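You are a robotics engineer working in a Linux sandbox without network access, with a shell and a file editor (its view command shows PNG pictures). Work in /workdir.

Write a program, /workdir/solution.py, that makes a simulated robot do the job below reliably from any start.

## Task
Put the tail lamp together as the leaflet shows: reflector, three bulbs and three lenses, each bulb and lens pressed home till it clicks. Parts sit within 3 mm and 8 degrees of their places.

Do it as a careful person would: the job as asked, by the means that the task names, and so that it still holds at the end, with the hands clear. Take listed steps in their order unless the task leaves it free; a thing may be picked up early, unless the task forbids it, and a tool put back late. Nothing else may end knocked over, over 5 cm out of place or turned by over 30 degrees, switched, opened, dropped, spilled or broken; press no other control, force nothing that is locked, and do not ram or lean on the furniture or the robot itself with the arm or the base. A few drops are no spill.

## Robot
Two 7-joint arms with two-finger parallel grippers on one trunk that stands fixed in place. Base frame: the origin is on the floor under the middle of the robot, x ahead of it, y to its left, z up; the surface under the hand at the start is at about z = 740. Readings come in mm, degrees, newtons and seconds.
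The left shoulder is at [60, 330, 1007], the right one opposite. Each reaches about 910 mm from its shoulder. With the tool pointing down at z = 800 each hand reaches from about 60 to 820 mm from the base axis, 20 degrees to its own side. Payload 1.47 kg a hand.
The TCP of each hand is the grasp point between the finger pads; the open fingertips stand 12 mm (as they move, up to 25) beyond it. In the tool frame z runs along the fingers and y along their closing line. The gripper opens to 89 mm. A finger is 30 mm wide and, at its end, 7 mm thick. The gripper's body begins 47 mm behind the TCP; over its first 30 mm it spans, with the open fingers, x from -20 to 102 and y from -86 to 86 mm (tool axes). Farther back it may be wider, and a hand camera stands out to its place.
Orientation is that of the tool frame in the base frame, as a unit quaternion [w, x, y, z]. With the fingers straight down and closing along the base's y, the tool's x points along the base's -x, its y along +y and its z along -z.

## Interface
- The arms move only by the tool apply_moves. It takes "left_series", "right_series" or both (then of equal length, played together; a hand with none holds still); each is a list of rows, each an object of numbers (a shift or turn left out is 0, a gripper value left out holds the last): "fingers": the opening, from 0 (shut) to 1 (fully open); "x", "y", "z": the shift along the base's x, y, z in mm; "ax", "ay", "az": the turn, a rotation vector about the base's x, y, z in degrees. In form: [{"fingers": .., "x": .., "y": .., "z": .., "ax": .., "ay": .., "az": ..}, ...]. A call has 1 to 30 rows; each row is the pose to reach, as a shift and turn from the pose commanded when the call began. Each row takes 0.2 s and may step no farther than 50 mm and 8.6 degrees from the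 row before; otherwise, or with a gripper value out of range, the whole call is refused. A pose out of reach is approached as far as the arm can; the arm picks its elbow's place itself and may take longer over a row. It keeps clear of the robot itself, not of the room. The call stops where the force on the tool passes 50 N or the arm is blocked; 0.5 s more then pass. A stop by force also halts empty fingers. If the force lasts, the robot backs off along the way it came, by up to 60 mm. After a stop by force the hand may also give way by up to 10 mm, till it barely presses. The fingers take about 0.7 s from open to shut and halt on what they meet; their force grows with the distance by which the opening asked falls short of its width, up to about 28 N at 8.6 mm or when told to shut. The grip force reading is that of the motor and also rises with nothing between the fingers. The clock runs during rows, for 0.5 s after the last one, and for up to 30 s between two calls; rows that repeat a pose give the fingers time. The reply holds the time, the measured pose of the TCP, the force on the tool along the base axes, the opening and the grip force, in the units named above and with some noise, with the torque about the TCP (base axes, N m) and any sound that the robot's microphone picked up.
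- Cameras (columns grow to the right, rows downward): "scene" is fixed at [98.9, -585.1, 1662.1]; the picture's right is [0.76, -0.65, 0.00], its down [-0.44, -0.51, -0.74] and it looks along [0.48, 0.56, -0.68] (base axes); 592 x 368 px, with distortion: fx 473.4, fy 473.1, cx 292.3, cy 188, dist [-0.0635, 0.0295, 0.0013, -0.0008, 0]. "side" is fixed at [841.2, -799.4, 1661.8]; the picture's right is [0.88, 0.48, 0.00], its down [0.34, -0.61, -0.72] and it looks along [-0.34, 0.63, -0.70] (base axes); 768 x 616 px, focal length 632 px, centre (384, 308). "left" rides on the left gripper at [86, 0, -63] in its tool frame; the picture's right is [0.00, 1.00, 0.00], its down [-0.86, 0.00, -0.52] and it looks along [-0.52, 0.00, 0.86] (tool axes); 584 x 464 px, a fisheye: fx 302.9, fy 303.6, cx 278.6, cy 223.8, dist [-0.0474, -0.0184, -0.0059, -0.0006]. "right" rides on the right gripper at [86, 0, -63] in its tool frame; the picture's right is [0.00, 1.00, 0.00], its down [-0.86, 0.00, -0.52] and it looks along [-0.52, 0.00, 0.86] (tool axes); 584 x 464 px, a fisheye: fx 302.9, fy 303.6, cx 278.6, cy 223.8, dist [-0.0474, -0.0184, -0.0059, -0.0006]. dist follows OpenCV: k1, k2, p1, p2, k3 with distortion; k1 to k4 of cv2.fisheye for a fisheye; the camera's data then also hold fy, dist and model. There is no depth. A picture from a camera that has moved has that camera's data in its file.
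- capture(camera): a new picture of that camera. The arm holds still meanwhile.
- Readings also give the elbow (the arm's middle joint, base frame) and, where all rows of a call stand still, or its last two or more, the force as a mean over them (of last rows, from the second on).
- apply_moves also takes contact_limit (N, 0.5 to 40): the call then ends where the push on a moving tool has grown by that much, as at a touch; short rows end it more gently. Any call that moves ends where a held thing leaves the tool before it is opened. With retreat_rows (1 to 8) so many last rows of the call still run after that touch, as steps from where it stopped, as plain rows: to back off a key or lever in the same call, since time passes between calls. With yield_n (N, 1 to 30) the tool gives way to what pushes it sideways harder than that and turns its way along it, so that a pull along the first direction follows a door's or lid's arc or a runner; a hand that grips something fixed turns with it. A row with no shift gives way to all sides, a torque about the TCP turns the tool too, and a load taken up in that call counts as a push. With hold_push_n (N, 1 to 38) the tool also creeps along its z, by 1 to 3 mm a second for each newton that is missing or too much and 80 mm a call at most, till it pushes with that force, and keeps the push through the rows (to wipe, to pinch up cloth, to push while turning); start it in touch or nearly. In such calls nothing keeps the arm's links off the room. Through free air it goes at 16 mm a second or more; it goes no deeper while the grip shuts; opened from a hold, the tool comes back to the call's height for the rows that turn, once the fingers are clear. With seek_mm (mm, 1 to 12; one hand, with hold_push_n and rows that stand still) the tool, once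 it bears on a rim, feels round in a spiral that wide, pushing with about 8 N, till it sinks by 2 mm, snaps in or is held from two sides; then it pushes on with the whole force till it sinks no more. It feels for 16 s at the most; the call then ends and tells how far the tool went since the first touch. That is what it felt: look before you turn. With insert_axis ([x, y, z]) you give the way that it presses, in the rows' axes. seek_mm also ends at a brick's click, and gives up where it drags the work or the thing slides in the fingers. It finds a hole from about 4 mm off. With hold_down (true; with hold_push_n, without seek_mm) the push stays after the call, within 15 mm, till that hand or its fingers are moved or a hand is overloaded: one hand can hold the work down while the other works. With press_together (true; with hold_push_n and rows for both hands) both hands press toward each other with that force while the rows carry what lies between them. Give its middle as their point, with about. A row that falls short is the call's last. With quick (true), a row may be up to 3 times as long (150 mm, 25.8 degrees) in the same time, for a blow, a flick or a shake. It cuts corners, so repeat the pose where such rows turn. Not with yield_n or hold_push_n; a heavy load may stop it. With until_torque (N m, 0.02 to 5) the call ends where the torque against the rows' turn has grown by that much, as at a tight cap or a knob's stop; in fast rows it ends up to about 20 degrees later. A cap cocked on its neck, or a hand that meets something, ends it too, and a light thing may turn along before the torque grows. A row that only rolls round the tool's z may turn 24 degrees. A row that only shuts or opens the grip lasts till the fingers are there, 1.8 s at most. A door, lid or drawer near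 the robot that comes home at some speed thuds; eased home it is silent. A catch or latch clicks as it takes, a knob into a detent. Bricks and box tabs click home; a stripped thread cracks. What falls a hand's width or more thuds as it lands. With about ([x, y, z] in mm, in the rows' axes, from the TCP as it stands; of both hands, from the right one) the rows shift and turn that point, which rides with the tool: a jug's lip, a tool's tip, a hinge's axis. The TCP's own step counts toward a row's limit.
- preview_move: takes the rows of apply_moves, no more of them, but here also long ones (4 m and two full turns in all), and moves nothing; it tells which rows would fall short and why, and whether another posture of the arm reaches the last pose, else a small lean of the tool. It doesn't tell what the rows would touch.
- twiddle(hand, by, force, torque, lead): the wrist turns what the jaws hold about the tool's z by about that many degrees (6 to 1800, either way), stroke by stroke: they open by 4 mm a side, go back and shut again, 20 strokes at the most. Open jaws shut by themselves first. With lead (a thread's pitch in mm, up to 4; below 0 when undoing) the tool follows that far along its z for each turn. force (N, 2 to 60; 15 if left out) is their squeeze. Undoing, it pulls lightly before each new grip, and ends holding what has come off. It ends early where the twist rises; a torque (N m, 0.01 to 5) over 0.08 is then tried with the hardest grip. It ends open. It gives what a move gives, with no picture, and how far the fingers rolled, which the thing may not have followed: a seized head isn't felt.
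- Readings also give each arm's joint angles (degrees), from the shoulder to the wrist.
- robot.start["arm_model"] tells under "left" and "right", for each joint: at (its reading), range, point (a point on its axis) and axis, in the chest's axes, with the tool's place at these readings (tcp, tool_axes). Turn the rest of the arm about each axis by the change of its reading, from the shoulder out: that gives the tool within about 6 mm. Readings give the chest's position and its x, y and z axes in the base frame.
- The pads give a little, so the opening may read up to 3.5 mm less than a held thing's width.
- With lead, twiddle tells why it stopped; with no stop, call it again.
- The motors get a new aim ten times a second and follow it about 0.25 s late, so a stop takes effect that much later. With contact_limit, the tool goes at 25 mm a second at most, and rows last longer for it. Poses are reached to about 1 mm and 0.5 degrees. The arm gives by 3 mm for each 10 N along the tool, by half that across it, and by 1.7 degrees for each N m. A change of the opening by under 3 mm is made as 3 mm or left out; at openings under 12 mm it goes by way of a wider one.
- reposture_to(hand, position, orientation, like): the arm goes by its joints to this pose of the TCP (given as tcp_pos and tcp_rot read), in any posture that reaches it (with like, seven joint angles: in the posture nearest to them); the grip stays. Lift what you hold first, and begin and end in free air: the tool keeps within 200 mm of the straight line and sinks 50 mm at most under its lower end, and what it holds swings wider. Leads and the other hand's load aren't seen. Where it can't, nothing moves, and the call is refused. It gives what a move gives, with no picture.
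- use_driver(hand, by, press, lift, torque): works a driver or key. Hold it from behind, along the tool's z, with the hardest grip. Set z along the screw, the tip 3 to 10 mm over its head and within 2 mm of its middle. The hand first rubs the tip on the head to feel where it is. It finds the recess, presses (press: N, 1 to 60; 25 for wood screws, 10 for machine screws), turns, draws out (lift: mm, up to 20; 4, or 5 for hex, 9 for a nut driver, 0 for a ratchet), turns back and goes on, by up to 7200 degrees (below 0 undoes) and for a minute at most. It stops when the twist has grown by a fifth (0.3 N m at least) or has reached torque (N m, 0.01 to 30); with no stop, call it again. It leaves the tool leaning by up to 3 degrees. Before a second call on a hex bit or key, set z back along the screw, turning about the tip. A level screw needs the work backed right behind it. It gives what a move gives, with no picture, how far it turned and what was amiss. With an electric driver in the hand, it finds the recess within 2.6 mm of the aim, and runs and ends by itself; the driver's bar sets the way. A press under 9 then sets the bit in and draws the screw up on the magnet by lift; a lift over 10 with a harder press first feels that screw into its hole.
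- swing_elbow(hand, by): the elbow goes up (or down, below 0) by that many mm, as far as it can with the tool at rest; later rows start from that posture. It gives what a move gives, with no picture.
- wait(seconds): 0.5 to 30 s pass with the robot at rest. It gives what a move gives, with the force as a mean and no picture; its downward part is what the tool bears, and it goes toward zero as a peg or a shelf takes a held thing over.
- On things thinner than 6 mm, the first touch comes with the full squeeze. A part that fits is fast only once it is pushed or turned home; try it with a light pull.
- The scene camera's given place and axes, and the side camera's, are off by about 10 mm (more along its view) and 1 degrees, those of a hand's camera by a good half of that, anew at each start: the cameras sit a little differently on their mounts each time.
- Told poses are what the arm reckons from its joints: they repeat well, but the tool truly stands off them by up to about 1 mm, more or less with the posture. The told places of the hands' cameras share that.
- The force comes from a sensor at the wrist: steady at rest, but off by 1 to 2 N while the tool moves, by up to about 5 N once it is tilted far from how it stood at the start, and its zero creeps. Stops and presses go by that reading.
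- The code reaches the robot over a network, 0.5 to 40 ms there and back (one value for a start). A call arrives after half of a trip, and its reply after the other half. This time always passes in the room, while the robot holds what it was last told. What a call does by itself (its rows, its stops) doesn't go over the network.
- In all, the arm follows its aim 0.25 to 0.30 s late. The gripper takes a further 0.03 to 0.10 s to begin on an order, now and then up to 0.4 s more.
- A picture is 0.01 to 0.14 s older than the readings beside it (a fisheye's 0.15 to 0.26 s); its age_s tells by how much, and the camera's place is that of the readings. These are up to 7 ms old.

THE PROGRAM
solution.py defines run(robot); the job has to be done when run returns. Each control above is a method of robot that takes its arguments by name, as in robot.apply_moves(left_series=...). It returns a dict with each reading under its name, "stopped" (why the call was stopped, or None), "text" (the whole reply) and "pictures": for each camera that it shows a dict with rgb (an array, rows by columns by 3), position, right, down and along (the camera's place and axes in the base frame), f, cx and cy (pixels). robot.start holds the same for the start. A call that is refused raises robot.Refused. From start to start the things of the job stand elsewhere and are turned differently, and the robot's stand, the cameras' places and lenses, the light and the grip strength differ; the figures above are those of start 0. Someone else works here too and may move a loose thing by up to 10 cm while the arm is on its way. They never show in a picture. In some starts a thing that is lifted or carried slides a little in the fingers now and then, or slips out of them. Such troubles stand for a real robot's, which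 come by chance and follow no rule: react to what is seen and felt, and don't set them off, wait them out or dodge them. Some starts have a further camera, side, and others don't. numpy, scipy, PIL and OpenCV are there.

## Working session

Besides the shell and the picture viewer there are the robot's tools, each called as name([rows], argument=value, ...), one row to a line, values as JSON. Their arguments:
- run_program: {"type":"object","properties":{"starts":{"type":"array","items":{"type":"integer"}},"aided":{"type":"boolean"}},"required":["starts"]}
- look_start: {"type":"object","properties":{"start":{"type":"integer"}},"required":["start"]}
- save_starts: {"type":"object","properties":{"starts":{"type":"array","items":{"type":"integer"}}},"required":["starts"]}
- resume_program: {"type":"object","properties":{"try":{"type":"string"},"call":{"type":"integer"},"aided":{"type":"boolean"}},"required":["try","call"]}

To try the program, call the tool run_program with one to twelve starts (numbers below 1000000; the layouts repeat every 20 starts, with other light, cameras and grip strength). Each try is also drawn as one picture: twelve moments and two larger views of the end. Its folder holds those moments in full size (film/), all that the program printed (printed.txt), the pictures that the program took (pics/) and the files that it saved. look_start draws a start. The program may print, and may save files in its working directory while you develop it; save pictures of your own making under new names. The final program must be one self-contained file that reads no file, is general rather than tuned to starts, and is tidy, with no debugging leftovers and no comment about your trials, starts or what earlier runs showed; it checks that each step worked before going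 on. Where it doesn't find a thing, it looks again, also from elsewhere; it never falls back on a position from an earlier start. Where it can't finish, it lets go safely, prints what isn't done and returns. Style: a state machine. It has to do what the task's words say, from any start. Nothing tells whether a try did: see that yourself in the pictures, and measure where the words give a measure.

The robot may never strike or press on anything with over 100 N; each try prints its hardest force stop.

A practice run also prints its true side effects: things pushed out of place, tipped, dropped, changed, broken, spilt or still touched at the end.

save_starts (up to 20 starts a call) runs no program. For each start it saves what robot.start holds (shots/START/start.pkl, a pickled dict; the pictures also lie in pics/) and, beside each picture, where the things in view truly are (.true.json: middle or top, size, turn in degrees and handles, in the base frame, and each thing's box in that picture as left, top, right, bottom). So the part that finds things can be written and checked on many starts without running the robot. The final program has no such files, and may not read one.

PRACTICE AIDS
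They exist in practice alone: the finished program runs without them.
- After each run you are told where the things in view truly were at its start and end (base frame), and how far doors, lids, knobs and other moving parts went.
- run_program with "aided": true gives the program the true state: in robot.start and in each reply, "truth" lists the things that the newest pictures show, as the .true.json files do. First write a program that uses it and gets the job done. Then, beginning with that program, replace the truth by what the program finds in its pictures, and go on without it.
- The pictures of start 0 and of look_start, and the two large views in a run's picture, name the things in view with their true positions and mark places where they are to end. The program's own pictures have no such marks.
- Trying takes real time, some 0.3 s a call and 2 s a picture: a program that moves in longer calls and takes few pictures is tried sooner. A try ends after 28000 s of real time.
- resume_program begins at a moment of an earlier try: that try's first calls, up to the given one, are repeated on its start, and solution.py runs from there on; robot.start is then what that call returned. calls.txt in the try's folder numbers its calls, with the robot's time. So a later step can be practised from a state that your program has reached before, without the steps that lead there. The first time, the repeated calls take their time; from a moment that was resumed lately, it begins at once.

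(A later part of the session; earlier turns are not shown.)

View /workdir/pics/v1.png

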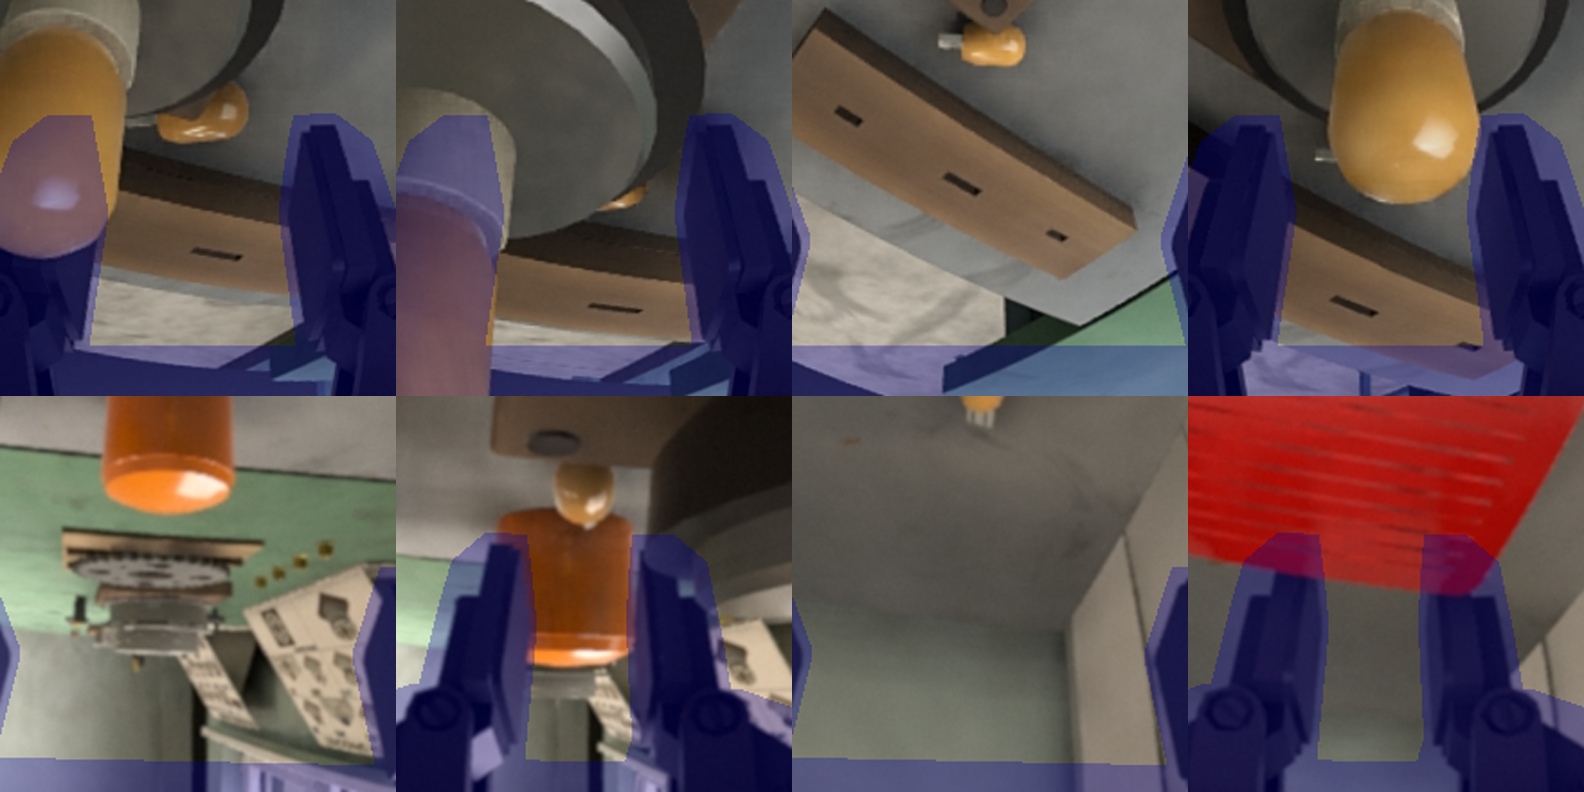

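```bash
cd /workdir && wc -l src/*.py dev/*.py && cat src/h_job.py
```

```text
   180 src/a_geometry.py
   131 src/b_view.py
   134 src/c_lamp.py
   295 src/d_parts.py
    73 src/e_blade.py
   226 src/f_hand.py
   131 src/g_plan.py
   487 src/h_job.py
   117 dev/base.py
    45 dev/cam.py
    10 dev/dev_list.py
    12 dev/dev_mont.py
    37 dev/drop.py
    25 dev/edge.py
    49 dev/ex1.py
    14 dev/fk.py
    12 dev/layouts.py
    75 dev/lib.py
    77 dev/overlay.py
    17 dev/probe.py
    16 dev/show.py
    10 dev/t1.py
    20 dev/t10.py
    10 dev/t11.py
    18 dev/t12.py
     8 dev/t13.py
    22 dev/t14.py
    16 dev/t15.py
    10 dev/t16.py
     9 dev/t17.py
    32 dev/t18.py
    14 dev/t19.py
     9 dev/t2.py
    11 dev/t20.py
    16 dev/t21.py
    13 dev/t22.py
    11 dev/t23.py
    14 dev/t24.py
     6 dev/t25.py
    11 dev/t26.py
    13 dev/t27.py
    22 dev/t28.py
    14 dev/t29.py
    26 dev/t3.py
    12 dev/t30.py
    22 dev/t31.py
     8 dev/t32.py
    11 dev/t33.py
    12 dev/t34.py
    19 dev/t35.py
    13 dev/t36.py
     8 dev/t37.py
     9 dev/t38.py
    18 dev/t4.py
    60 dev/t5.py
    14 dev/t6.py
    10 dev/t7.py
     9 dev/t8.py
    20 dev/t9.py
  2743 total
# ---------------------------------------------------------------- the job

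STEPS = ((REFLECTOR, 0), (STOP_BULB, 0), (INDICATOR_BULB, 100), (INDICATOR_BULB, -100),
         (TAIL_LENS, 0), (INDICATOR_LENS, 100), (INDICATOR_LENS, -100))
OFFSETS = ((0, 0), (1.5, 0), (-1.5, 0), (0, 1.5), (0, -1.5), (3, 0), (-3, 0))
SURVEY_SHIFTS = ((0, 0, 0), (0, 0, 0), (70, -90, 50), (-80, 90, -50), (80, 70, -25), (-70, -70, 25))
MOST_SETBACKS = 14


class Assembly:
    """The state machine: each state is a method that returns the next state.

    find_lamp, calibrate_hands and survey learn where things are. Each part then goes through choose,
    inspect (bulbs only), decide, approach, reach, grip, carry, seat, press, release and check. A part that
    can't go straight to the lamp, a fallen bulb or a thing in the way is taken to a free spot first, with
    set_down instead of seat and press. Any trouble leads to recover.
    """

    def __init__(self, robot):
        self.robot = robot
        self.hands = [Hand(robot, side) for side in ("left", "right")]
        self.workers = []
        self.hand = self.bench = self.fixtures = None
        self.steps = list(STEPS)
        self.parts, self.fitted, self.views = [], [], []
        self.step = self.part = self.transfer = None
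        self.zero = np.zeros(3)
        self.setbacks = 0

    def run(self):
        state = self.find_lamp
        while state is not None:
            state = self.advance(state)
        for kind, _ in self.steps:
            print(f"Not done: the {kind.name} isn't fitted.")

    def advance(self, state):
        try:
            return state()
        except (Trouble, self.robot.Refused) as trouble:
            print(f"{state.__name__}: {trouble}")
            self.setbacks += 1
            if self.setbacks <= MOST_SETBACKS + 2:
                return self.recover
            return None if state == self.let_go else self.let_go

    # ---- what is known

    def lamp(self):
        return lamp_blocks(self.bench) + [part.block() for part in self.fitted]

    def surroundings(self, *without):
        """The leaflet and the loose things; till they are known, all the room that they may take."""
        if self.fixtures is None:
            sheet = Slope(from_bench(self.bench, np.array([[120, 0, 0]]))[0], self.bench[3], 600)
            return [sheet, Block(self.bench[:3], self.bench[2] + SOCKET_TOP - 1, (600, 600))]
        return self.fixtures + [part.block() for part in self.parts if part not in without]

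    def obstacles(self, *without):
        return self.lamp() + self.surroundings(*without)

    def gap(self):
        """How far the held part still is above its goal."""
        return self.hand.held().foot[2] - self.transfer.goal.foot[2]

    # ---- plans

    def way_to(self, part, goals, *without):
        """The best transfer of a part to one of these goals, given in the bench's frame, or None."""
        grips = upright_grips if not part.lying else lifting_grips if goals[0].lying else righting_grips
        ways = [best_transfer(hand, part, grips(part), [goal.on(hand.bench) for goal in goals],
                              self.lamp(), self.surroundings(part, *without)) for hand in self.workers]
        return max(ways, key=merit_of)

    def way_home(self, part, step, keyed, *without):
        kind, y = step
        home = Part(kind, np.array([0, y, kind.home]), frame(90))
        way = None if part.lying else self.way_to(part, home.all_round(180 if keyed else 15), *without)
        return way and replace(way, step=step)

    def way_by_table(self, part, lying, step, *without):
        """A transfer to a free spot, standing or lying, from which the part can go on toward a step's place."""
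        kind, best = part.kind, None
        for spot in free_spots(self.bench, kind, self.obstacles(part), 6):
            standing = Part(kind, spot, frame(0)).all_round(30)
            goals = lying_bulb(kind, spot, 0).all_round(30) if lying else standing
            if merit_of(best) > 12 or not self.way_to(part, goals, *without):
                continue
            if lying:
                onward = [merit_of(self.way_to(goal.on(self.bench), standing, part)) - 5 for goal in goals]
            elif kind.keyed and not part.lying:
                onward = 2 * [merit_of(self.way_home(goal.on(self.bench), step, True, part)) for goal in goals[:6]]
            else:
                onward = 12 * [merit_of(self.way_home(goals[0].on(self.bench), step, False, part))]
            way = self.way_to(part, [goal for goal, merit in zip(goals, onward) if merit > max(onward) - 3], *without)
            best = max(best, way and replace(way, merit=min(way.merit, max(*onward, -50))), key=merit_of)
        return best

    def way_on(self, part, *without):
        """The next transfer of the chosen part: home if that can be done, or else by way of the table."""
        way = self.way_home(part, self.step, part.kind.keyed, *without) or self.way_by_table(part, False, self.step, *without)
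        if part.lying and merit_of(way) < 12:
            way = max(way, self.way_by_table(part, True, self.step, *without), key=merit_of)
        return way

    def way_to_make_room(self):
        """A transfer of the nearest loose thing without which the chosen part can be taken."""
        loose = [part for part in self.parts if part is not self.part and part.kind is not HOLDER]
        for other in sorted(loose, key=lambda part: part.block().distance(self.part.middle)):
            step = next(step for step in self.steps if step[0] is other.kind)
            way = self.way_on(self.part, other) and self.way_by_table(other, other.lying, step)
            if way:
                return way
        return None

    # ---- moves that several states share

    def park(self, hand):
        if not hand.parked:
            hand.travel(hand.resting_place(self.bench), self.obstacles())
            hand.parked = True

    def use(self, hand):
        for other in self.hands:
            if other is not hand:
                self.hand = other
                self.park(other)
        self.hand = hand

    def nearest_hand(self, point):
        return min(self.workers, key=lambda hand: np.linalg.norm(point - hand.shoulder))

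    def look_round(self, target, spots, wishes):
        """Pictures of some spots, each from as near as may be to a wished bearing, elevation, distance, yaw and pitch."""
        hand, obstacles, views = self.hand, self.obstacles(), []
        for wish in wishes[::1 if hand.posture(hand.pose)[2] < 180 else -1]:
            poses, sights = hand.viewpoints(target, spots, obstacles, (45, 55, 65, 75, 85), (wish[2], wish[2] + 40), 30)
            off = np.c_[sights, poses[:, 4]] - wish
            off[:, 0] = wrap(off[:, 0] - bearing(target - hand.shoulder))
            if len(poses):
                hand.travel(poses[np.argmin(off ** 2 @ [0.3, 1, 0.2, 0.3, 1] + 100 * hand.dislike(poses))], obstacles)
                views.append(hand.view())
        return views

    def sight(self, part):
        """A new picture and a part fitted to it; neither that part nor a lens near it may have been moved."""
        view = self.hand.view()
        for lens in self.parts:
            if lens.kind in (TAIL_LENS, INDICATOR_LENS) and is_missing(view, lens, self.obstacles(lens)):
                raise Trouble(f"the {lens.kind.name} is no longer where it was")
        guess = part.resting_at(self.hand.bench[2])
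        seen, share = fit_outline([view], guess, self.obstacles(part), guess.table_motions() / 10, shaded=True)
        NOTE('sight', part.kind.name, seen.foot - part.foot, wrap(seen.yaw - part.yaw), share)
        if share < 0.3:
            raise Trouble(f"the {part.kind.name} is no longer where it was")
        return view, seen

    def aim_grasp(self):
        """Let the grasp follow what a new picture shows."""
        transfer, part = self.transfer, self.transfer.part
        _, seen = self.sight(part)
        transfer.pick = regrasp(transfer.pick, part, seen)
        part.foot, part.axes = seen.foot, seen.axes

    def touch_down(self, offset, rim):
        """Lower the held part, beside its goal by an offset, onto a rim so high above it; returns whether it touched."""
        hand = self.hand
        place = hand.pose_for(self.transfer.goal.shifted(np.r_[frame(self.bench[3]) @ [*offset, 0], 0, 0, 0]))
        hand.move(place + [0, 0, max(self.gap(), rim + 2.5), 0, 0])
        self.zero = hand.force
        touched = self.gap() > rim + 8 and hand.sink(self.gap() - rim - 4, 3, 4) or hand.sink(self.gap() + 3, 2.5, 1.5)
        NOTE('touch', offset, self.gap(), hand.held().foot - self.transfer.goal.foot)
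        return touched

    def lean(self, force):
        """Push down step by step, giving way sideways, up to a force or a click; returns whether either came."""
        hand = self.hand
        inward = -level(bearing(hand.position - hand.shoulder))
        for _ in range(20):
            felt = hand.force - self.zero
            if hand.clicks or felt[2] > force - 1:
                return True
            depth = np.clip(0.7 * (force - felt[2]), 1, 2.5)
            hand.nudge(0.25 * felt * [1, 1, 0] + depth * (0.2 * inward * (felt[2] > 1) - UP))
        return False

    # ---- the states: learning where things are

    def find_lamp(self):
        """Tilt the hand cameras toward the table till one of them shows the lamp's base."""
        wrists = [np.r_[hand.position[:2], min(hand.position[2], TABLE_Z + 240), hand.pose[3]] for hand in self.hands]
        for turn, pitch in ((0, 15), (50, 15), (-50, 15), (0, 30), (180, -10)):
            for hand, (*place, yaw) in zip(self.hands, wrists):
                place = place + 247 * np.sin(np.radians(pitch)) * level(yaw + turn)
                goals = hand.unwound(np.array([[*place, yaw + turn + more, pitch] for more in (0, 15, -15, 30, -30)]))
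                try:
                    hand.swing_to(goals[np.argmax(hand.ease(goals) > 0)])
                except self.robot.Refused:
                    continue
                bench, likeness = spot_lamp(hand.view())
                if likeness > 0.7:
                    self.bench = bench
                    return self.calibrate_hands
        print("The lamp's base isn't found.")
        return None

    def calibrate_hands(self):
        """Each hand within reach looks at the base from all round, to learn where it is and how the camera sits."""
        wishes = [(24, 55, 250, 0, 20), (60, 55, 220, 24, 0), (130, 75, 220, -24, -10), (180, 85, 220, 0, -30),
                  (230, 75, 220, 24, -10), (300, 55, 220, -24, 0)]
        for hand, other in zip(self.hands, self.hands[::-1]):
            hand.bounds = work_bounds(self.bench) + [Block(other.resting_place(self.bench), 2000, radius=60)]
        distance = lambda hand: np.linalg.norm(self.bench[:2] - hand.shoulder[:2])
        workers = sorted((hand for hand in self.hands if distance(hand) < 860), key=distance)[::-1]
        for hand in workers:
            if hand.bench is not None:
                continue
            self.use(hand)
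            sockets = from_bench(self.bench, grid([0], SOCKET_Y, [SOCKET_TOP]))
            views = self.look_round(sockets[1], sockets, wishes)
            bench, share = calibrate(views, self.bench, hand.mount)
            NOTE('calibrated', bench, hand.mount, share)
            if share < 0.5:
                hand.mount[:] = 0
                raise Trouble(f"the {hand.side} camera's pictures don't fit the lamp's base")
            self.bench = hand.bench = bench
            for view in views:
                view.bench = bench
            self.views += views
        self.workers = workers
        return self.survey if workers else None

    def survey(self):
        """Look over the table round the lamp, each time from other places, and find what is there."""
        *shift, turn = SURVEY_SHIFTS[self.setbacks % len(SURVEY_SHIFTS)]
        wishes = [(280 + turn, 65, 260, 0, 0), (180 + turn, 85, 280, 0, -20), (40 + turn, 65, 260, 0, 10)]
        views, self.views = self.views, []
        for y in (250, -250) if views else (250, 0, -250):
            target = from_bench(self.bench, np.array([[shift[0] - 10, shift[1] + y, 0]]))[0]
            self.use(self.nearest_hand(target))
            views += self.look_round(target, target + grid([-70, 70], [-70, 70], [SOCKET_TOP + 40 * (y == 0)]), wishes)
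        self.fixtures, self.parts = self.fixtures or find_leaflet(views, self.bench), []
        for kind in (TAIL_LENS, INDICATOR_LENS, HOLDER, REFLECTOR, STOP_BULB, INDICATOR_BULB):
            count = sum(step[0] is kind for step in self.steps) + (kind is HOLDER)
            if count:
                self.parts += find_parts(views, self.bench, kind, count, self.obstacles())
        NOTE('survey', *[(p.kind.name, p.middle.round(), round(p.yaw), p.lying) for p in self.parts])
        return self.choose

    # ---- the states: one part after another

    def choose(self):
        """Pick the next part, and for one of a pair the place that leaves the other within reach too."""
        if not self.steps or self.setbacks > MOST_SETBACKS:
            return self.finish
        kind = self.steps[0][0]
        parts = [part for part in self.parts if part.kind is kind]
        steps = [step for step in self.steps if step[0] is kind]
        if not parts:
            raise Trouble(f"the {kind.name} isn't found")
        pairings = [[(merit_of(self.way_home(part, step, kind.boxy)), part, step) for part, step in zip(parts, order)]
                    for order in itertools.permutations(steps)]
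        pairing = max(pairings, key=lambda pairs: sum(pair[0] for pair in pairs))
        _, self.part, self.step = max(pairing, key=lambda pair: pair[0])
        return self.inspect if kind.blade else self.decide

    def inspect(self):
        """Look at a bulb from low down on several sides, to see how its blade is turned or how it lies."""
        bulb = self.part
        hand, others = self.nearest_hand(bulb.foot), self.obstacles(bulb)
        self.use(hand)
        if bulb.lying:
            target, elevations = bulb.middle, (27, 34, 44, 54, 64)
            spots = bulb.place(grid([bulb.kind.radius / 2], [0], [0, 0.5 * bulb.kind.height, bulb.kind.height]))
        else:
            target, elevations = bulb.foot + 4 * UP, (14, 20, 27, 34)
            spots = ring(bulb.foot + 1.5 * UP, bulb.kind.blade / 2 + 2, 4)[0]
        poses, sights = hand.viewpoints(target, spots, others, elevations, (110, 140, 175, 220), 10)
        costs = np.abs(np.c_[sights[:, 1:], poses[:, 4]]) @ [0.1, 0.02, 0.01, 0.01] + hand.dislike(poses)
        costs[bulb.block().distance(from_tool(poses, hand_shape(FULL_OPENING))).min(1) < 15] = np.inf
        chosen = []
        while len(chosen) < 4 and np.isfinite(costs).any():
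            chosen.append(costs.argmin())
            apart = sights[:, 0] - sights[chosen[-1], 0]
            costs += 3 * np.exp(-(wrap(apart, 180) / 30) ** 2)
            costs[np.abs(wrap(apart)) < 20] = np.inf
        views = []
        for pose in sorted(poses[chosen], key=lambda pose: abs(pose[3] - hand.pose[3])):
            hand.travel(pose, self.obstacles())
            views.append(self.sight(bulb)[0])
        if not views:
            raise Trouble(f"there is no place from which to look at the {bulb.kind.name}")
        seen = (fit_fallen if bulb.lying else fit_standing)(views, bulb.resting_at(hand.bench[2]), others)
        NOTE('inspected', seen.middle, seen.yaw, TRUE_YAW(seen))
        bulb.foot, bulb.axes = seen.foot, seen.axes
        return self.decide

    def decide(self):
        """Settle what is moved next, by which hand and where to."""
        self.transfer = self.way_on(self.part) or self.way_to_make_room()
        if not self.transfer:
            raise Trouble(f"no hand can bring the {self.part.kind.name} to its place")
        NOTE('plan', self.transfer.part.kind.name, self.transfer.hand.side, self.transfer.pick, self.transfer.place, self.transfer.opening, self.transfer.merit, self.transfer.step is not None)
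        self.setbacks += self.transfer.step is None
        return self.approach

    def approach(self):
        """Come above the part and see that it is still there."""
        hand = self.transfer.hand
        self.use(hand)
        hand.travel(hand.raised(self.transfer.pick, 80)[-1], self.obstacles())
        self.aim_grasp()
        return self.reach

    def reach(self):
        """Lower the open fingers round the part and centre them on it."""
        hand, transfer = self.hand, self.transfer
        hand.open_to(transfer.opening)
        above = transfer.part.block().top + 8 - from_tool(transfer.pick, hand_shape(hand.opening))[:, 2].min()
        hand.follow(hand.raised(transfer.pick, 80)[-2:1:-1])
        hand.move(transfer.pick + [0, 0, above, 0, 0])
        self.aim_grasp()
        hand.follow(line(hand.aim, transfer.pick, 4), contact_limit=3)
        if hand.stopped:
            if hand.position[2] > transfer.pick[2] + 3:
                raise Trouble(f"the fingers met something at the {transfer.part.kind.name}")
            hand.nudge(UP)
        self.aim_grasp()
        miss = (transfer.pick[:3] - hand.position) * [1, 1, 0]
        if abs(miss @ hand.axes[:, 1]) > 0.7:
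            hand.nudge(0.7 * miss)
        return self.grip

    def grip(self):
        """Shut the fingers and check by their opening that they hold the part."""
        hand, transfer, part = self.hand, self.transfer, self.transfer.part
        hand.open_to(0)
        if not part.kind.width - 3 < hand.opening < transfer.width + 3:
            hand.open_to(transfer.opening)
            raise Trouble(f"the fingers didn't close on the {part.kind.name}")
        hand.hold(part.turned(wrap(hand.pose[3] - part.yaw, 180) * part.kind.boxy))
        hand.load.foot[1] -= hand.load.middle[1]
        hand.clicks = 0
        self.parts.remove(part)
        return self.carry

    def carry(self):
        """Bring the part above its goal, clear of what it has to pass over."""
        hand, goal = self.hand, self.transfer.goal
        top = max(block.top for block in self.lamp() if block.distance(goal.foot - 40 * UP) < 0)
        lift = max(top + 14 - goal.foot[2], 22)
        hand.travel(hand.raised(self.transfer.place, lift)[-1], self.obstacles())
        hand.move(hand.raised(hand.pose_for(goal), lift)[-1])
        return self.seat if self.transfer.step else self.set_down

    def set_down(self):
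        """Lower the part till the table bears it."""
        if not self.touch_down((0, 0), 0) and not self.hand.sink(12, 2.5, 1.5):
            raise Trouble(f"the {self.transfer.part.kind.name} doesn't come to rest on the table")
        self.hand.relax()
        return self.release

    def seat(self):
        """See whether the part has slid, and lower it into its guide; where it catches, feel round for the way in.

        A bulb that touches early hangs lower than was thought, and is looked at again.
        """
        hand, kind = self.hand, self.transfer.part.kind
        if kind.push:
            NOTE_before = hand.load.foot.copy()
            hand.hold(fit_slide(hand.view(), hand.held()))
            NOTE('slide', hand.load.foot - NOTE_before)
        depth = rim = kind.entry - kind.home
        inside = lambda: hand.clicks or self.gap() < rim - min(0.5 * depth, 3.3)
        for offset in OFFSETS:
            self.touch_down(offset, rim)
            if kind.blade and self.gap() > depth + 2:
                hand.hold(hand.held().shifted(np.r_[(depth - self.gap()) * UP, 0, 0, 0]))
                hand.rise(10)
                return self.seat
            if not inside():
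                self.lean(5)
                NOTE('leaned', self.gap())
            rim = max(rim, self.gap())
            for twist in [2] * 4 + [-2] * 8 if kind.blade and (offset == (0, 0) or self.gap() < rim - 0.6) else []:
                if not inside():
                    hand.nudge(np.zeros(3), twist)
                    NOTE('twist', twist, self.gap())
            if inside():
                return self.press
            hand.relax()
            hand.rise(rim + 2.5 - self.gap())
        raise Trouble(f"the {kind.name} doesn't go in")

    def press(self):
        """Push the part home till it clicks; the reflector only has to lie on its seat."""
        hand, kind = self.hand, self.transfer.part.kind
        withstood = self.lean(kind.push or 4)
        NOTE('pressed', kind.name, hand.clicks, hand.force - self.zero, self.gap(), hand.held().foot - self.transfer.goal.foot)
        hand.relax()
        if not hand.clicks and (self.gap() > 2.5 or kind.push and withstood):
            raise Trouble(f"the {kind.name} doesn't go home")
        return self.release

    def release(self):
        """Let go and draw the fingers up and away."""
        hand, transfer = self.hand, self.transfer
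        hand.load = None
        hand.open_to(transfer.opening)
        hand.rise(70)
        return self.tamp if transfer.step and transfer.part.kind.push and not hand.clicks else self.check

    def tamp(self):
        """Press a part that hasn't clicked on its top, with the shut fingers."""
        hand, goal = self.hand, self.transfer.goal
        yaw, pitch = hand.aim[3:4], hand.aim[4:5]
        top = pad_poses(goal.foot + goal.kind.height * UP, yaw, pitch, np.clip(pitch, -12, 12), 0)[0]
        hand.open_to(0)
        hand.move(top + [0, 0, 12, 0, 0])
        self.zero = hand.force
        hand.sink(16, 2.5, 1.5)
        self.lean(goal.kind.push + 4)
        gap = hand.position[2] - top[2]
        NOTE('tamped', hand.clicks, gap, hand.force - self.zero)
        hand.relax()
        hand.rise(50)
        if not hand.clicks and gap > 0.6:
            print(f"Not done: the {goal.kind.name} is in its place but doesn't click.")
            return self.finish
        return self.check

    def check(self):
        """See that the part has stayed where it was put, if need be from a second place."""
        hand, goal, step = self.hand, self.transfer.goal, self.transfer.step
        hand.open_to(FULL_OPENING)
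        ground = lamp_blocks(self.bench)[:2]
        seen, mark = confirm([hand.view()], goal, ground)
        if mark < 0.4:
            seen, mark = confirm(self.look_round(goal.middle, goal.surface()[::16], [(40, 65, 220, 0, 10)]), goal, ground)
        NOTE('check', seen.foot - goal.foot, mark)
        if mark < 0.4 and not hand.clicks:
            raise Trouble(f"the {goal.kind.name} hasn't stayed where it was put")
        if step:
            self.fitted.append(goal)
            self.steps.remove(step)
            self.setbacks = 0
        else:
            self.parts.append(seen)
        return self.choose

    # ---- the states: troubles and the end

    def recover(self):
        """Get the hand clear; then put back what it holds, or else look at the table anew."""
        hand = self.hand
        if hand is None:
            return self.find_lamp
        hand.mishaps.append(hand.wish)
        hand.rise(max(self.bench[2] + 130 - hand.position[2], 10))
        if hand.load is not None:
            transfer = self.transfer
            self.transfer = replace(transfer, goal=transfer.part, place=transfer.pick, step=None)
            return self.carry
        hand.open_to(FULL_OPENING)
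        if not self.steps or self.setbacks > MOST_SETBACKS:
            return self.finish
        return self.survey if self.workers else self.calibrate_hands

    def let_go(self):
        """The last resort: lower what is held onto whatever is under it, and leave it there."""
        hand = self.hand
        if hand is not None and hand.load is not None:
            hand.sink(hand.held().foot[2] - self.bench[2] + 5, 2.5, 4)
            hand.load = None
            hand.open_to(self.transfer.opening)
            hand.rise(70)
        return None

    def finish(self):
        """Draw the hands back from the work."""
        for self.hand in self.workers:
            self.park(self.hand)
        return None


def run(robot):
    Assembly(robot).run()
```

```bash
cd /workdir && cat src/f_hand.py src/g_plan.py
```

```text
# ---------------------------------------------------------------- the arms

UPPER_ARM, FOREARM = 297.7, 351.2


class Trouble(Exception):
    """A step did not go as planned."""


class Hand:
    """One arm: its readings, what it can reach, and how it moves."""

    def __init__(self, robot, side):
        self.robot, self.side = robot, side
        self.sign = 1 if side == "left" else -1
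        start = robot.start
        shoulder = start["arm_model"][side]["point"][0]
        self.shoulder = np.array(start["chest position"]) + shoulder @ np.array(start["chest axes"])
        self.mount = np.zeros(6)
        self.bench = self.load = None
        self.bounds, self.mishaps = [], []
        self.parked = False
        self.clicks = 0
        self.picture = start["pictures"][side]
        twist = 180 + self.sign * start[side + "_joint angles"][6]
        self.pose = np.array([0, 0, 0, twist + bearing(start[side + "_tcp_pos"] - self.shoulder), 0])
        self.read(start)
        self.wish, self.aim, self.aim_axes = self.pose, self.pose, self.axes

    def read(self, reply):
        value = lambda name: np.array(reply[f"{self.side}_{name}"], float)
        self.position, self.force, self.opening = value("tcp_pos"), value("force"), float(value("width"))
        self.joints = value("joint angles")
        self.axes = Rotation.from_quat(np.roll(value("tcp_rot"), -1)).as_matrix()
        yaw = self.pose[3] + wrap(bearing(self.axes[:, 1]) - 90 - self.pose[3])
        self.pose = np.array([*self.position, yaw, np.degrees(np.arctan2(-self.axes[2, 0], -self.axes[2, 2]))])
        self.stopped = reply.get("stopped")
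        self.clicks += "snap" in str(reply.get("heard"))

    def view(self):
        """A picture, taken once the arm has come to rest."""
        self.read(self.robot.wait(seconds=0.5))
        self.picture = self.robot.capture(camera=self.side)["pictures"][self.side]
        return View(self.picture, self.position, self.axes, self.opening, self.mount, self.bench)

    def posture(self, poses):
        """With the elbow straight up: the wrist's distance, its forward bend, the tool's twist, the joints."""
        tool = tool_axes(poses)
        along = tool[..., 2]
        forearm = flange = poses[..., :3] - 247 * along - self.shoulder
        outward = 0
        for _ in range(7):
            outward = unit(0.5 * outward + unit(forearm - along * dot(forearm, along)[..., None]))
            wrist = flange - 76 * outward
            stretch = np.linalg.norm(wrist, axis=-1)
            slope, heading = np.degrees(np.arcsin(wrist[..., 2] / stretch)), bearing(wrist)
            rise = slope - triangle_angle(stretch, FOREARM, UPPER_ARM) - 12.75
            forearm_axes = frame(heading, rise)
            forearm = forearm_axes[..., 0]
        lean = 79.85 - slope - triangle_angle(stretch, UPPER_ARM, FOREARM)
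        ahead, aside, above = (dot(along, forearm_axes[..., k]) for k in range(3))
        twist = np.degrees(np.arctan2(-dot(outward, tool[..., 1]), -dot(outward, tool[..., 0])))
        twist = poses[..., 3] - heading + wrap(twist - poses[..., 3] + heading)
        joints = np.stack([-self.sign * heading, lean, 0 * lean, 90 - rise - lean,
                           -self.sign * np.degrees(np.arctan2(aside, -above)), np.degrees(np.arccos(ahead)),
                           self.sign * (twist - 180)], -1)
        return stretch, np.degrees(np.arcsin(-above)), twist, joints

    def forward(self, joints):
        """The tool's positions and axes at these rows of joint angles."""
        model = self.robot.start["arm_model"][self.side]
        positions, axes = np.array(model["tcp"]), np.array(model["tool_axes"]).T
        for k in range(6, -1, -1):
            turn = Rotation.from_rotvec(np.outer(joints[:, k] - model["at"][k], model["axis"][k]), degrees=True)
            positions, axes = turn.apply(positions - model["point"][k]) + model["point"][k], turn.as_matrix() @ axes
        return positions - model["point"][0] + self.shoulder, axes

    def ease(self, poses):
        """How far these poses are from the arm's limits, in mm or half degrees; below 0 is beyond them."""
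        stretch, bend, twist, _ = self.posture(poses)
        return np.minimum.reduce([638 - stretch, stretch - 240, 2 * (bend - 12), 2 * (166 - np.abs(twist - 180))])

    def dislike(self, poses):
        """How much these poses are like ones at which something has gone wrong."""
        cost = np.zeros(len(poses))
        for pose in self.mishaps:
            cost += 8 * np.exp(-((poses - pose) ** 2 @ [1 / 40 ** 2, 1 / 40 ** 2, 0, 1 / 25 ** 2, 1 / 12 ** 2]))
        return cost

    def resting_place(self, bench):
        """Where the hand waits: drawn back and to its own side."""
        away = bearing(bench[:3] - self.shoulder) + (22 if self.sign > 0 else -45)
        twist = 35 if self.posture(self.pose)[2] < 180 else 325
        return np.r_[(self.shoulder + 340 * level(away))[:2], bench[2] + 210, away + twist, 0]

    def unwound(self, poses):
        """The same poses, with the yaws counted so that the last joint stays in its range."""
        poses = poses.copy()
        poses[..., 3] -= 360 * np.floor(self.posture(poses)[2] / 360)
        return poses

    def raised(self, pose, lift):
        """The way straight up from a pose; it bends toward the shoulder where the arm is too short."""
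        poses = np.vstack([pose, line(pose, pose + [0, 0, lift, 0, 0], 20.0)])
        for _ in range(4):
            excess = np.maximum(self.posture(poses)[0] - 638, 0)
            poses[1:, :3] -= excess[1:, None] * level(bearing(pose[:3] - self.shoulder))
        return poses

    def shape(self):
        points = hand_shape(self.opening)
        return points if self.load is None else np.vstack([points, self.load.surface()])

    def hold(self, part):
        self.load = part.seen_from(self.position, self.axes)

    def held(self):
        return self.load.carried_by(self.position, self.axes)

    def pose_for(self, goal):
        """The pose that brings the held part to a goal."""
        return regrasp(self.aim, self.load.carried_by(self.aim[:3], tool_axes(self.aim)), goal)

    def take_in(self, reply, aim, may_touch=False):
        """Note the reply to a move and the pose from which the next rows will count."""
        self.parked = False
        self.pose = aim
        self.read(reply)
        self.aim, self.aim_axes = (self.pose, self.axes) if self.stopped else (aim, tool_axes(aim))
        if self.load is not None and self.opening < 0.6 * self.load.kind.width:
            name, self.load = self.load.kind.name, None
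            raise Trouble(f"the {name} slipped out of the fingers")
        if self.stopped and not may_touch:
            raise Trouble(f"the {self.side} hand was stopped on its way")

    def follow(self, path, **options):
        """Go through these poses, one a row, and come to rest at the last."""
        path, self.wish = np.vstack([path, path[-1]]), path[-1]
        for piece in np.array_split(path, -(-len(path) // 30)):
            turns = Rotation.from_matrix(tool_axes(piece) @ self.aim_axes.T).as_rotvec(degrees=True)
            rows = [dict(zip(("x", "y", "z", "ax", "ay", "az"), row))
                    for row in np.c_[piece[:, :3] - self.aim[:3], turns].tolist()]
            self.take_in(self.robot.apply_moves(**{self.side + "_series": rows}, **options), piece[-1], bool(options))
            if self.stopped:
                return

    def move(self, goal, step=15.0):
        """A straight move through free air, made up once for the play in the joints."""
        self.follow(line(self.aim, goal, step))
        miss = goal[:3] - self.position
        if np.linalg.norm(miss) > 8:
            raise Trouble(f"the {self.side} hand doesn't get there")
        if np.linalg.norm(miss[:2]) > 1:
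            self.nudge(0.7 * miss)

    def sink(self, depth, limit, step):
        """Go straight down, slowly, till the hand touches something; returns whether it did."""
        self.follow(line(self.aim, self.aim - [0, 0, depth, 0, 0], step), contact_limit=limit)
        return bool(self.stopped)

    def nudge(self, shift, twist=0.0):
        """A small step of the aim, also in touch; the twist is about the upright through the held part."""
        arm = self.position - self.held().foot if twist else np.zeros(3)
        self.follow(np.tile(self.aim + [*(shift + frame(twist) @ arm - arm), twist, 0], (2, 1)))

    def rise(self, lift):
        self.follow(self.raised(self.pose, lift)[1:])

    def relax(self):
        """Stop pushing: aim at where the hand is."""
        self.follow(line(self.aim, self.pose, 8.0))

    def swing_to(self, goal):
        """Go by the joints to a pose in free air, with the elbow straight up."""
        self.wish = goal
        orientation = np.roll(Rotation.from_matrix(tool_axes(goal)).as_quat(), 1)
        self.take_in(self.robot.reposture_to(hand=self.side, position=goal[:3].tolist(), orientation=orientation.tolist(),
                                             like=self.posture(goal)[3].tolist()), goal)

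    def travel(self, goal, obstacles):
        """Up, across and down to a pose, no higher than the obstacles ask for."""
        shape, routes, self.wish = self.shape(), [], goal
        obstacles = obstacles + [Block(goal, TABLE_Z + 35, (3000, 3000))]
        for height in min(self.pose[2], goal[2]) + np.arange(0, 300, 20):
            up, down = (self.raised(pose, max(0, height - pose[2])) for pose in (self.pose, goal))
            first = self.joints + self.posture(up[-1])[3] - self.posture(self.pose)[3]
            positions, axes = self.forward(np.linspace(first, self.posture(down[-1])[3], 25))
            clearance = distance_to(obstacles, shape @ np.swapaxes(axes, 1, 2) + positions[:, None]).min()
            routes.append((min(clearance, 25), up, down[::-1]))
            if clearance > 25:
                break
        clearance, up, down = max(routes, key=lambda route: route[0])
        if clearance < 5:
            raise Trouble(f"the {self.side} hand has no free way")
        if up[-1, 2] > up[0, 2] + 1:
            self.follow(up[1:])
        self.swing_to(down[0])
        if down[0, 2] > goal[2] + 1:
            self.follow(down[1:])

    def open_to(self, width):
        rows = [{"fingers": float(np.clip(width / FULL_OPENING, 0, 1))}]
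        self.read(self.robot.apply_moves(**{self.side + "_series": rows}))

    def viewpoints(self, target, spots, obstacles, elevations, distances, margin):
        """The poses, clear of the obstacles, from which the camera sees these spots round a target.

        Each comes with its bearing, elevation, distance and the tool's yaw off that bearing.
        """
        sights = grid(np.arange(0, 360, 12), elevations, distances, (-24, 0, 24), np.arange(-40, 41, 10))
        eyes = target - sights[:, 2:3] * frame(sights[:, 0], -sights[:, 1])[..., 0]
        poses = np.c_[eyes, sights[:, 0] + sights[:, 3], sights[:, 4]]
        poses[:, :3] -= tool_axes(poses) @ CAMERA_AT
        poses = self.unwound(poses)
        own = View(self.picture, np.zeros(3), np.eye(3), FULL_OPENING, self.mount)
        good = (self.ease(poses) > 4) & own.sees((spots - poses[:, None, :3]) @ tool_axes(poses)).all(1)
        good[good] = in_sight(eyes[good, None], spots, obstacles).all(1)
        good[good] = distance_to(obstacles + self.bounds, from_tool(poses[good], hand_shape(FULL_OPENING))).min(1) > margin
        return poses[good], sights[good, :4]


def line(start, goal, step):
    """The poses after start up to goal, at most this many mm and 7 degrees apart."""
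    change = goal - start
    count = int(np.ceil(max(np.linalg.norm(change[:3]) / step, np.linalg.norm(change[3:]) / 7, 1)))
    return start + np.arange(1, count + 1)[:, None] / count * change
# ---------------------------------------------------------------- choosing a grasp

FINGER_ROOMS = (12.0, 7.0)
HOVER = 30.0
PAD_OVER_TABLE = 1.5


@dataclass
class Grips:
    """Tool poses at which the pads close on this width of a part, and how unwelcome each is."""
    poses: np.ndarray
    width: float
    costs: np.ndarray


@dataclass
class Transfer:
    """How a hand takes a part to a goal: a step's place on the lamp or, with no step, one on the table."""
    hand: Hand
    part: Part
    goal: Part
    pick: np.ndarray
    place: np.ndarray
    width: float
    opening: float
    merit: float
    step: tuple = None


def pad_poses(points, yaws, pitches, across, width):
    """Poses with the pads' lowest corner as high as these points, which lie so far across the pads."""
    slant = np.sin(np.radians(pitches))
    poses = np.c_[points + np.outer(PAD_HALF_WIDTH * np.abs(slant) - across * slant, UP), yaws, pitches]
    axes = tool_axes(poses)
    poses[:, :3] -= across[:, None] * axes[..., 0] + tip_reach(width) * axes[..., 2]
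    return poses


def pitch_costs(pitches):
    return 0.15 * np.abs(pitches) + 0.002 * pitches ** 2


def upright_grips(part):
    """Grips of a standing part, as low as its place on the lamp allows."""
    kind = part.kind
    turns, pitches, aside = grid(np.arange(0, 360, 180 if kind.boxy else 7.5), np.arange(-40, 41, 5), (0, -7, 7)).T
    across = np.clip(pitches / 3 + aside, -9, 9)
    poses = pad_poses(part.foot + kind.grip * UP, part.yaw + turns, pitches, across, kind.width)
    return [Grips(poses, kind.width, pitch_costs(pitches) + 0.4 * np.abs(aside))]


def righting_grips(bulb):
    """Grips of a lying bulb that lean toward its blade, so that the hand can stand it up on the table."""
    pitches = np.array([30.0, 35, 40, 45, -45, -50, -55, -60])
    points = bulb.place(np.outer(PAD_HALF_WIDTH * np.cos(np.radians(pitches)) + 3.5, UP))
    points[:, 2] = bulb.surface()[:, 2].min() + PAD_OVER_TABLE
    poses = pad_poses(points, bulb.yaw + 180 * (pitches < 0), pitches, 0 * pitches, bulb.kind.width)
    return [Grips(poses, bulb.kind.width, 0.1 * np.abs(np.abs(pitches) - 45))]


def lifting_grips(bulb):
    """Grips of a lying bulb, across it, by its ends or in between, that only serve to lay it elsewhere."""
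    kind, grips = bulb.kind, []
    point = np.r_[bulb.place(0.56 * kind.height * UP)[:2], bulb.surface()[:, 2].min() + PAD_OVER_TABLE]
    for askew in range(0, 91, 15):
        turns = np.unique(np.array([askew, -askew, 180 + askew, 180 - askew]) % 360)
        turns, pitches, across = grid(turns, np.arange(-40, 41, 10), (-11, -6, 0, 6, 11)).T
        poses = pad_poses(point, bulb.yaw + turns, pitches, across, kind.width)
        slant = np.sin(np.radians(pitches))
        deep = PAD_HALF_WIDTH * np.abs(slant) - across * slant < kind.radius - 4
        width = kind.width + (kind.height + 3 - kind.width) * min(1.0, 1.2 * np.sin(np.radians(askew)))
        costs = pitch_costs(pitches) + 0.3 * np.abs(across) + np.interp(askew, [0, 45, 90], [0, 9, 5])
        grips.append(Grips(poses[deep], width, costs[deep]))
    return grips


def grip_merits(hand, poses, opening, part, support, others):
    """Room and ease of these poses round a part; minus infinity where one won't do."""
    ease = np.minimum(hand.ease(poses), hand.ease(poses + [0, 0, HOVER, 0, 0]))
    merits = np.full(len(poses), -np.inf)
    pads, body = (from_tool(poses[ease > 0], piece) for piece in hand_pieces(opening))
    others = others + hand.bounds
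    near = [obstacle for obstacle in others if obstacle.distance(part.middle) < 110]
    room = np.minimum(distance_to(near, pads).min(1), distance_to(support + others + [part.block()], body).min(1) - 2)
    fits = (room > 1.5) & (distance_to(support, pads).min(1) > 1)
    merits[ease > 0] = np.where(fits, 1.5 * np.minimum(room, 8) + 0.3 * np.minimum(ease[ease > 0], 24), -np.inf)
    return merits - hand.dislike(poses)


def best_transfer(hand, part, grips, goals, lamp, others):
    """The best way for a hand to take a part by one of these grips to one of these goals, or None.

    The lamp's obstacles begin with the table; the pads may come close to the rest only at a goal on the lamp.
    """
    on_table = lamp[:1], lamp[1:] + others
    at_goal = (lamp, others) if goals[0].foot[2] > TABLE_Z + BOARD_TOP else on_table
    best = None
    for room, grip in itertools.product(FINGER_ROOMS, grips):
        if best and best.merit > 4 and room < FINGER_ROOMS[0]:
            break
        opening, picks = grip.width + room, hand.unwound(grip.poses)
        costs = grip.costs + FINGER_ROOMS[0] - room
        at_pick = grip_merits(hand, picks, opening, part, *on_table)
        keep = np.argsort(costs - at_pick)[:np.isfinite(at_pick).sum()]
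        if len(goals) > 4:
            keep = keep[np.unique(picks[keep, 4], return_index=True)[1]]
        for goal in goals if len(keep) else []:
            places = hand.unwound(regrasp(picks[keep], part, goal))
            at_place = grip_merits(hand, places, opening, goal, *at_goal)
            merits = np.minimum(at_pick[keep], at_place) + 0.2 * (at_pick[keep] + at_place) - costs[keep]
            merits -= 0.004 * np.abs(picks[keep, 3] - places[:, 3])
            k = merits.argmax()
            if merits[k] > (best.merit if best else -np.inf):
                best = Transfer(hand, part, goal, picks[keep[k]], places[k], grip.width, opening, merits[k])
    return best


def merit_of(transfer):
    return transfer.merit if transfer else -100.0


def free_spots(bench, kind, obstacles, count):
    """Roomy points of the table near the lamp, well apart, in the bench's frame."""
    spots = grid(np.arange(-130, 101, 10), np.arange(-280, 311, 10), [0])
    room = distance_to(obstacles[1:], from_bench(bench, spots) + 8 * UP) - np.hypot(*kind.half) - kind.radius
    scores = np.where(room > 12, np.minimum(room, 60) - 0.02 * np.abs(spots[:, 1]) - 0.15 * np.abs(spots[:, 0] + 30), -np.inf)
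    chosen = []
    while len(chosen) < count and np.isfinite(scores).any():
        chosen.append(spots[scores.argmax()])
        scores[np.linalg.norm(spots - chosen[-1], axis=1) < 70] = -np.inf
    return chosen
```

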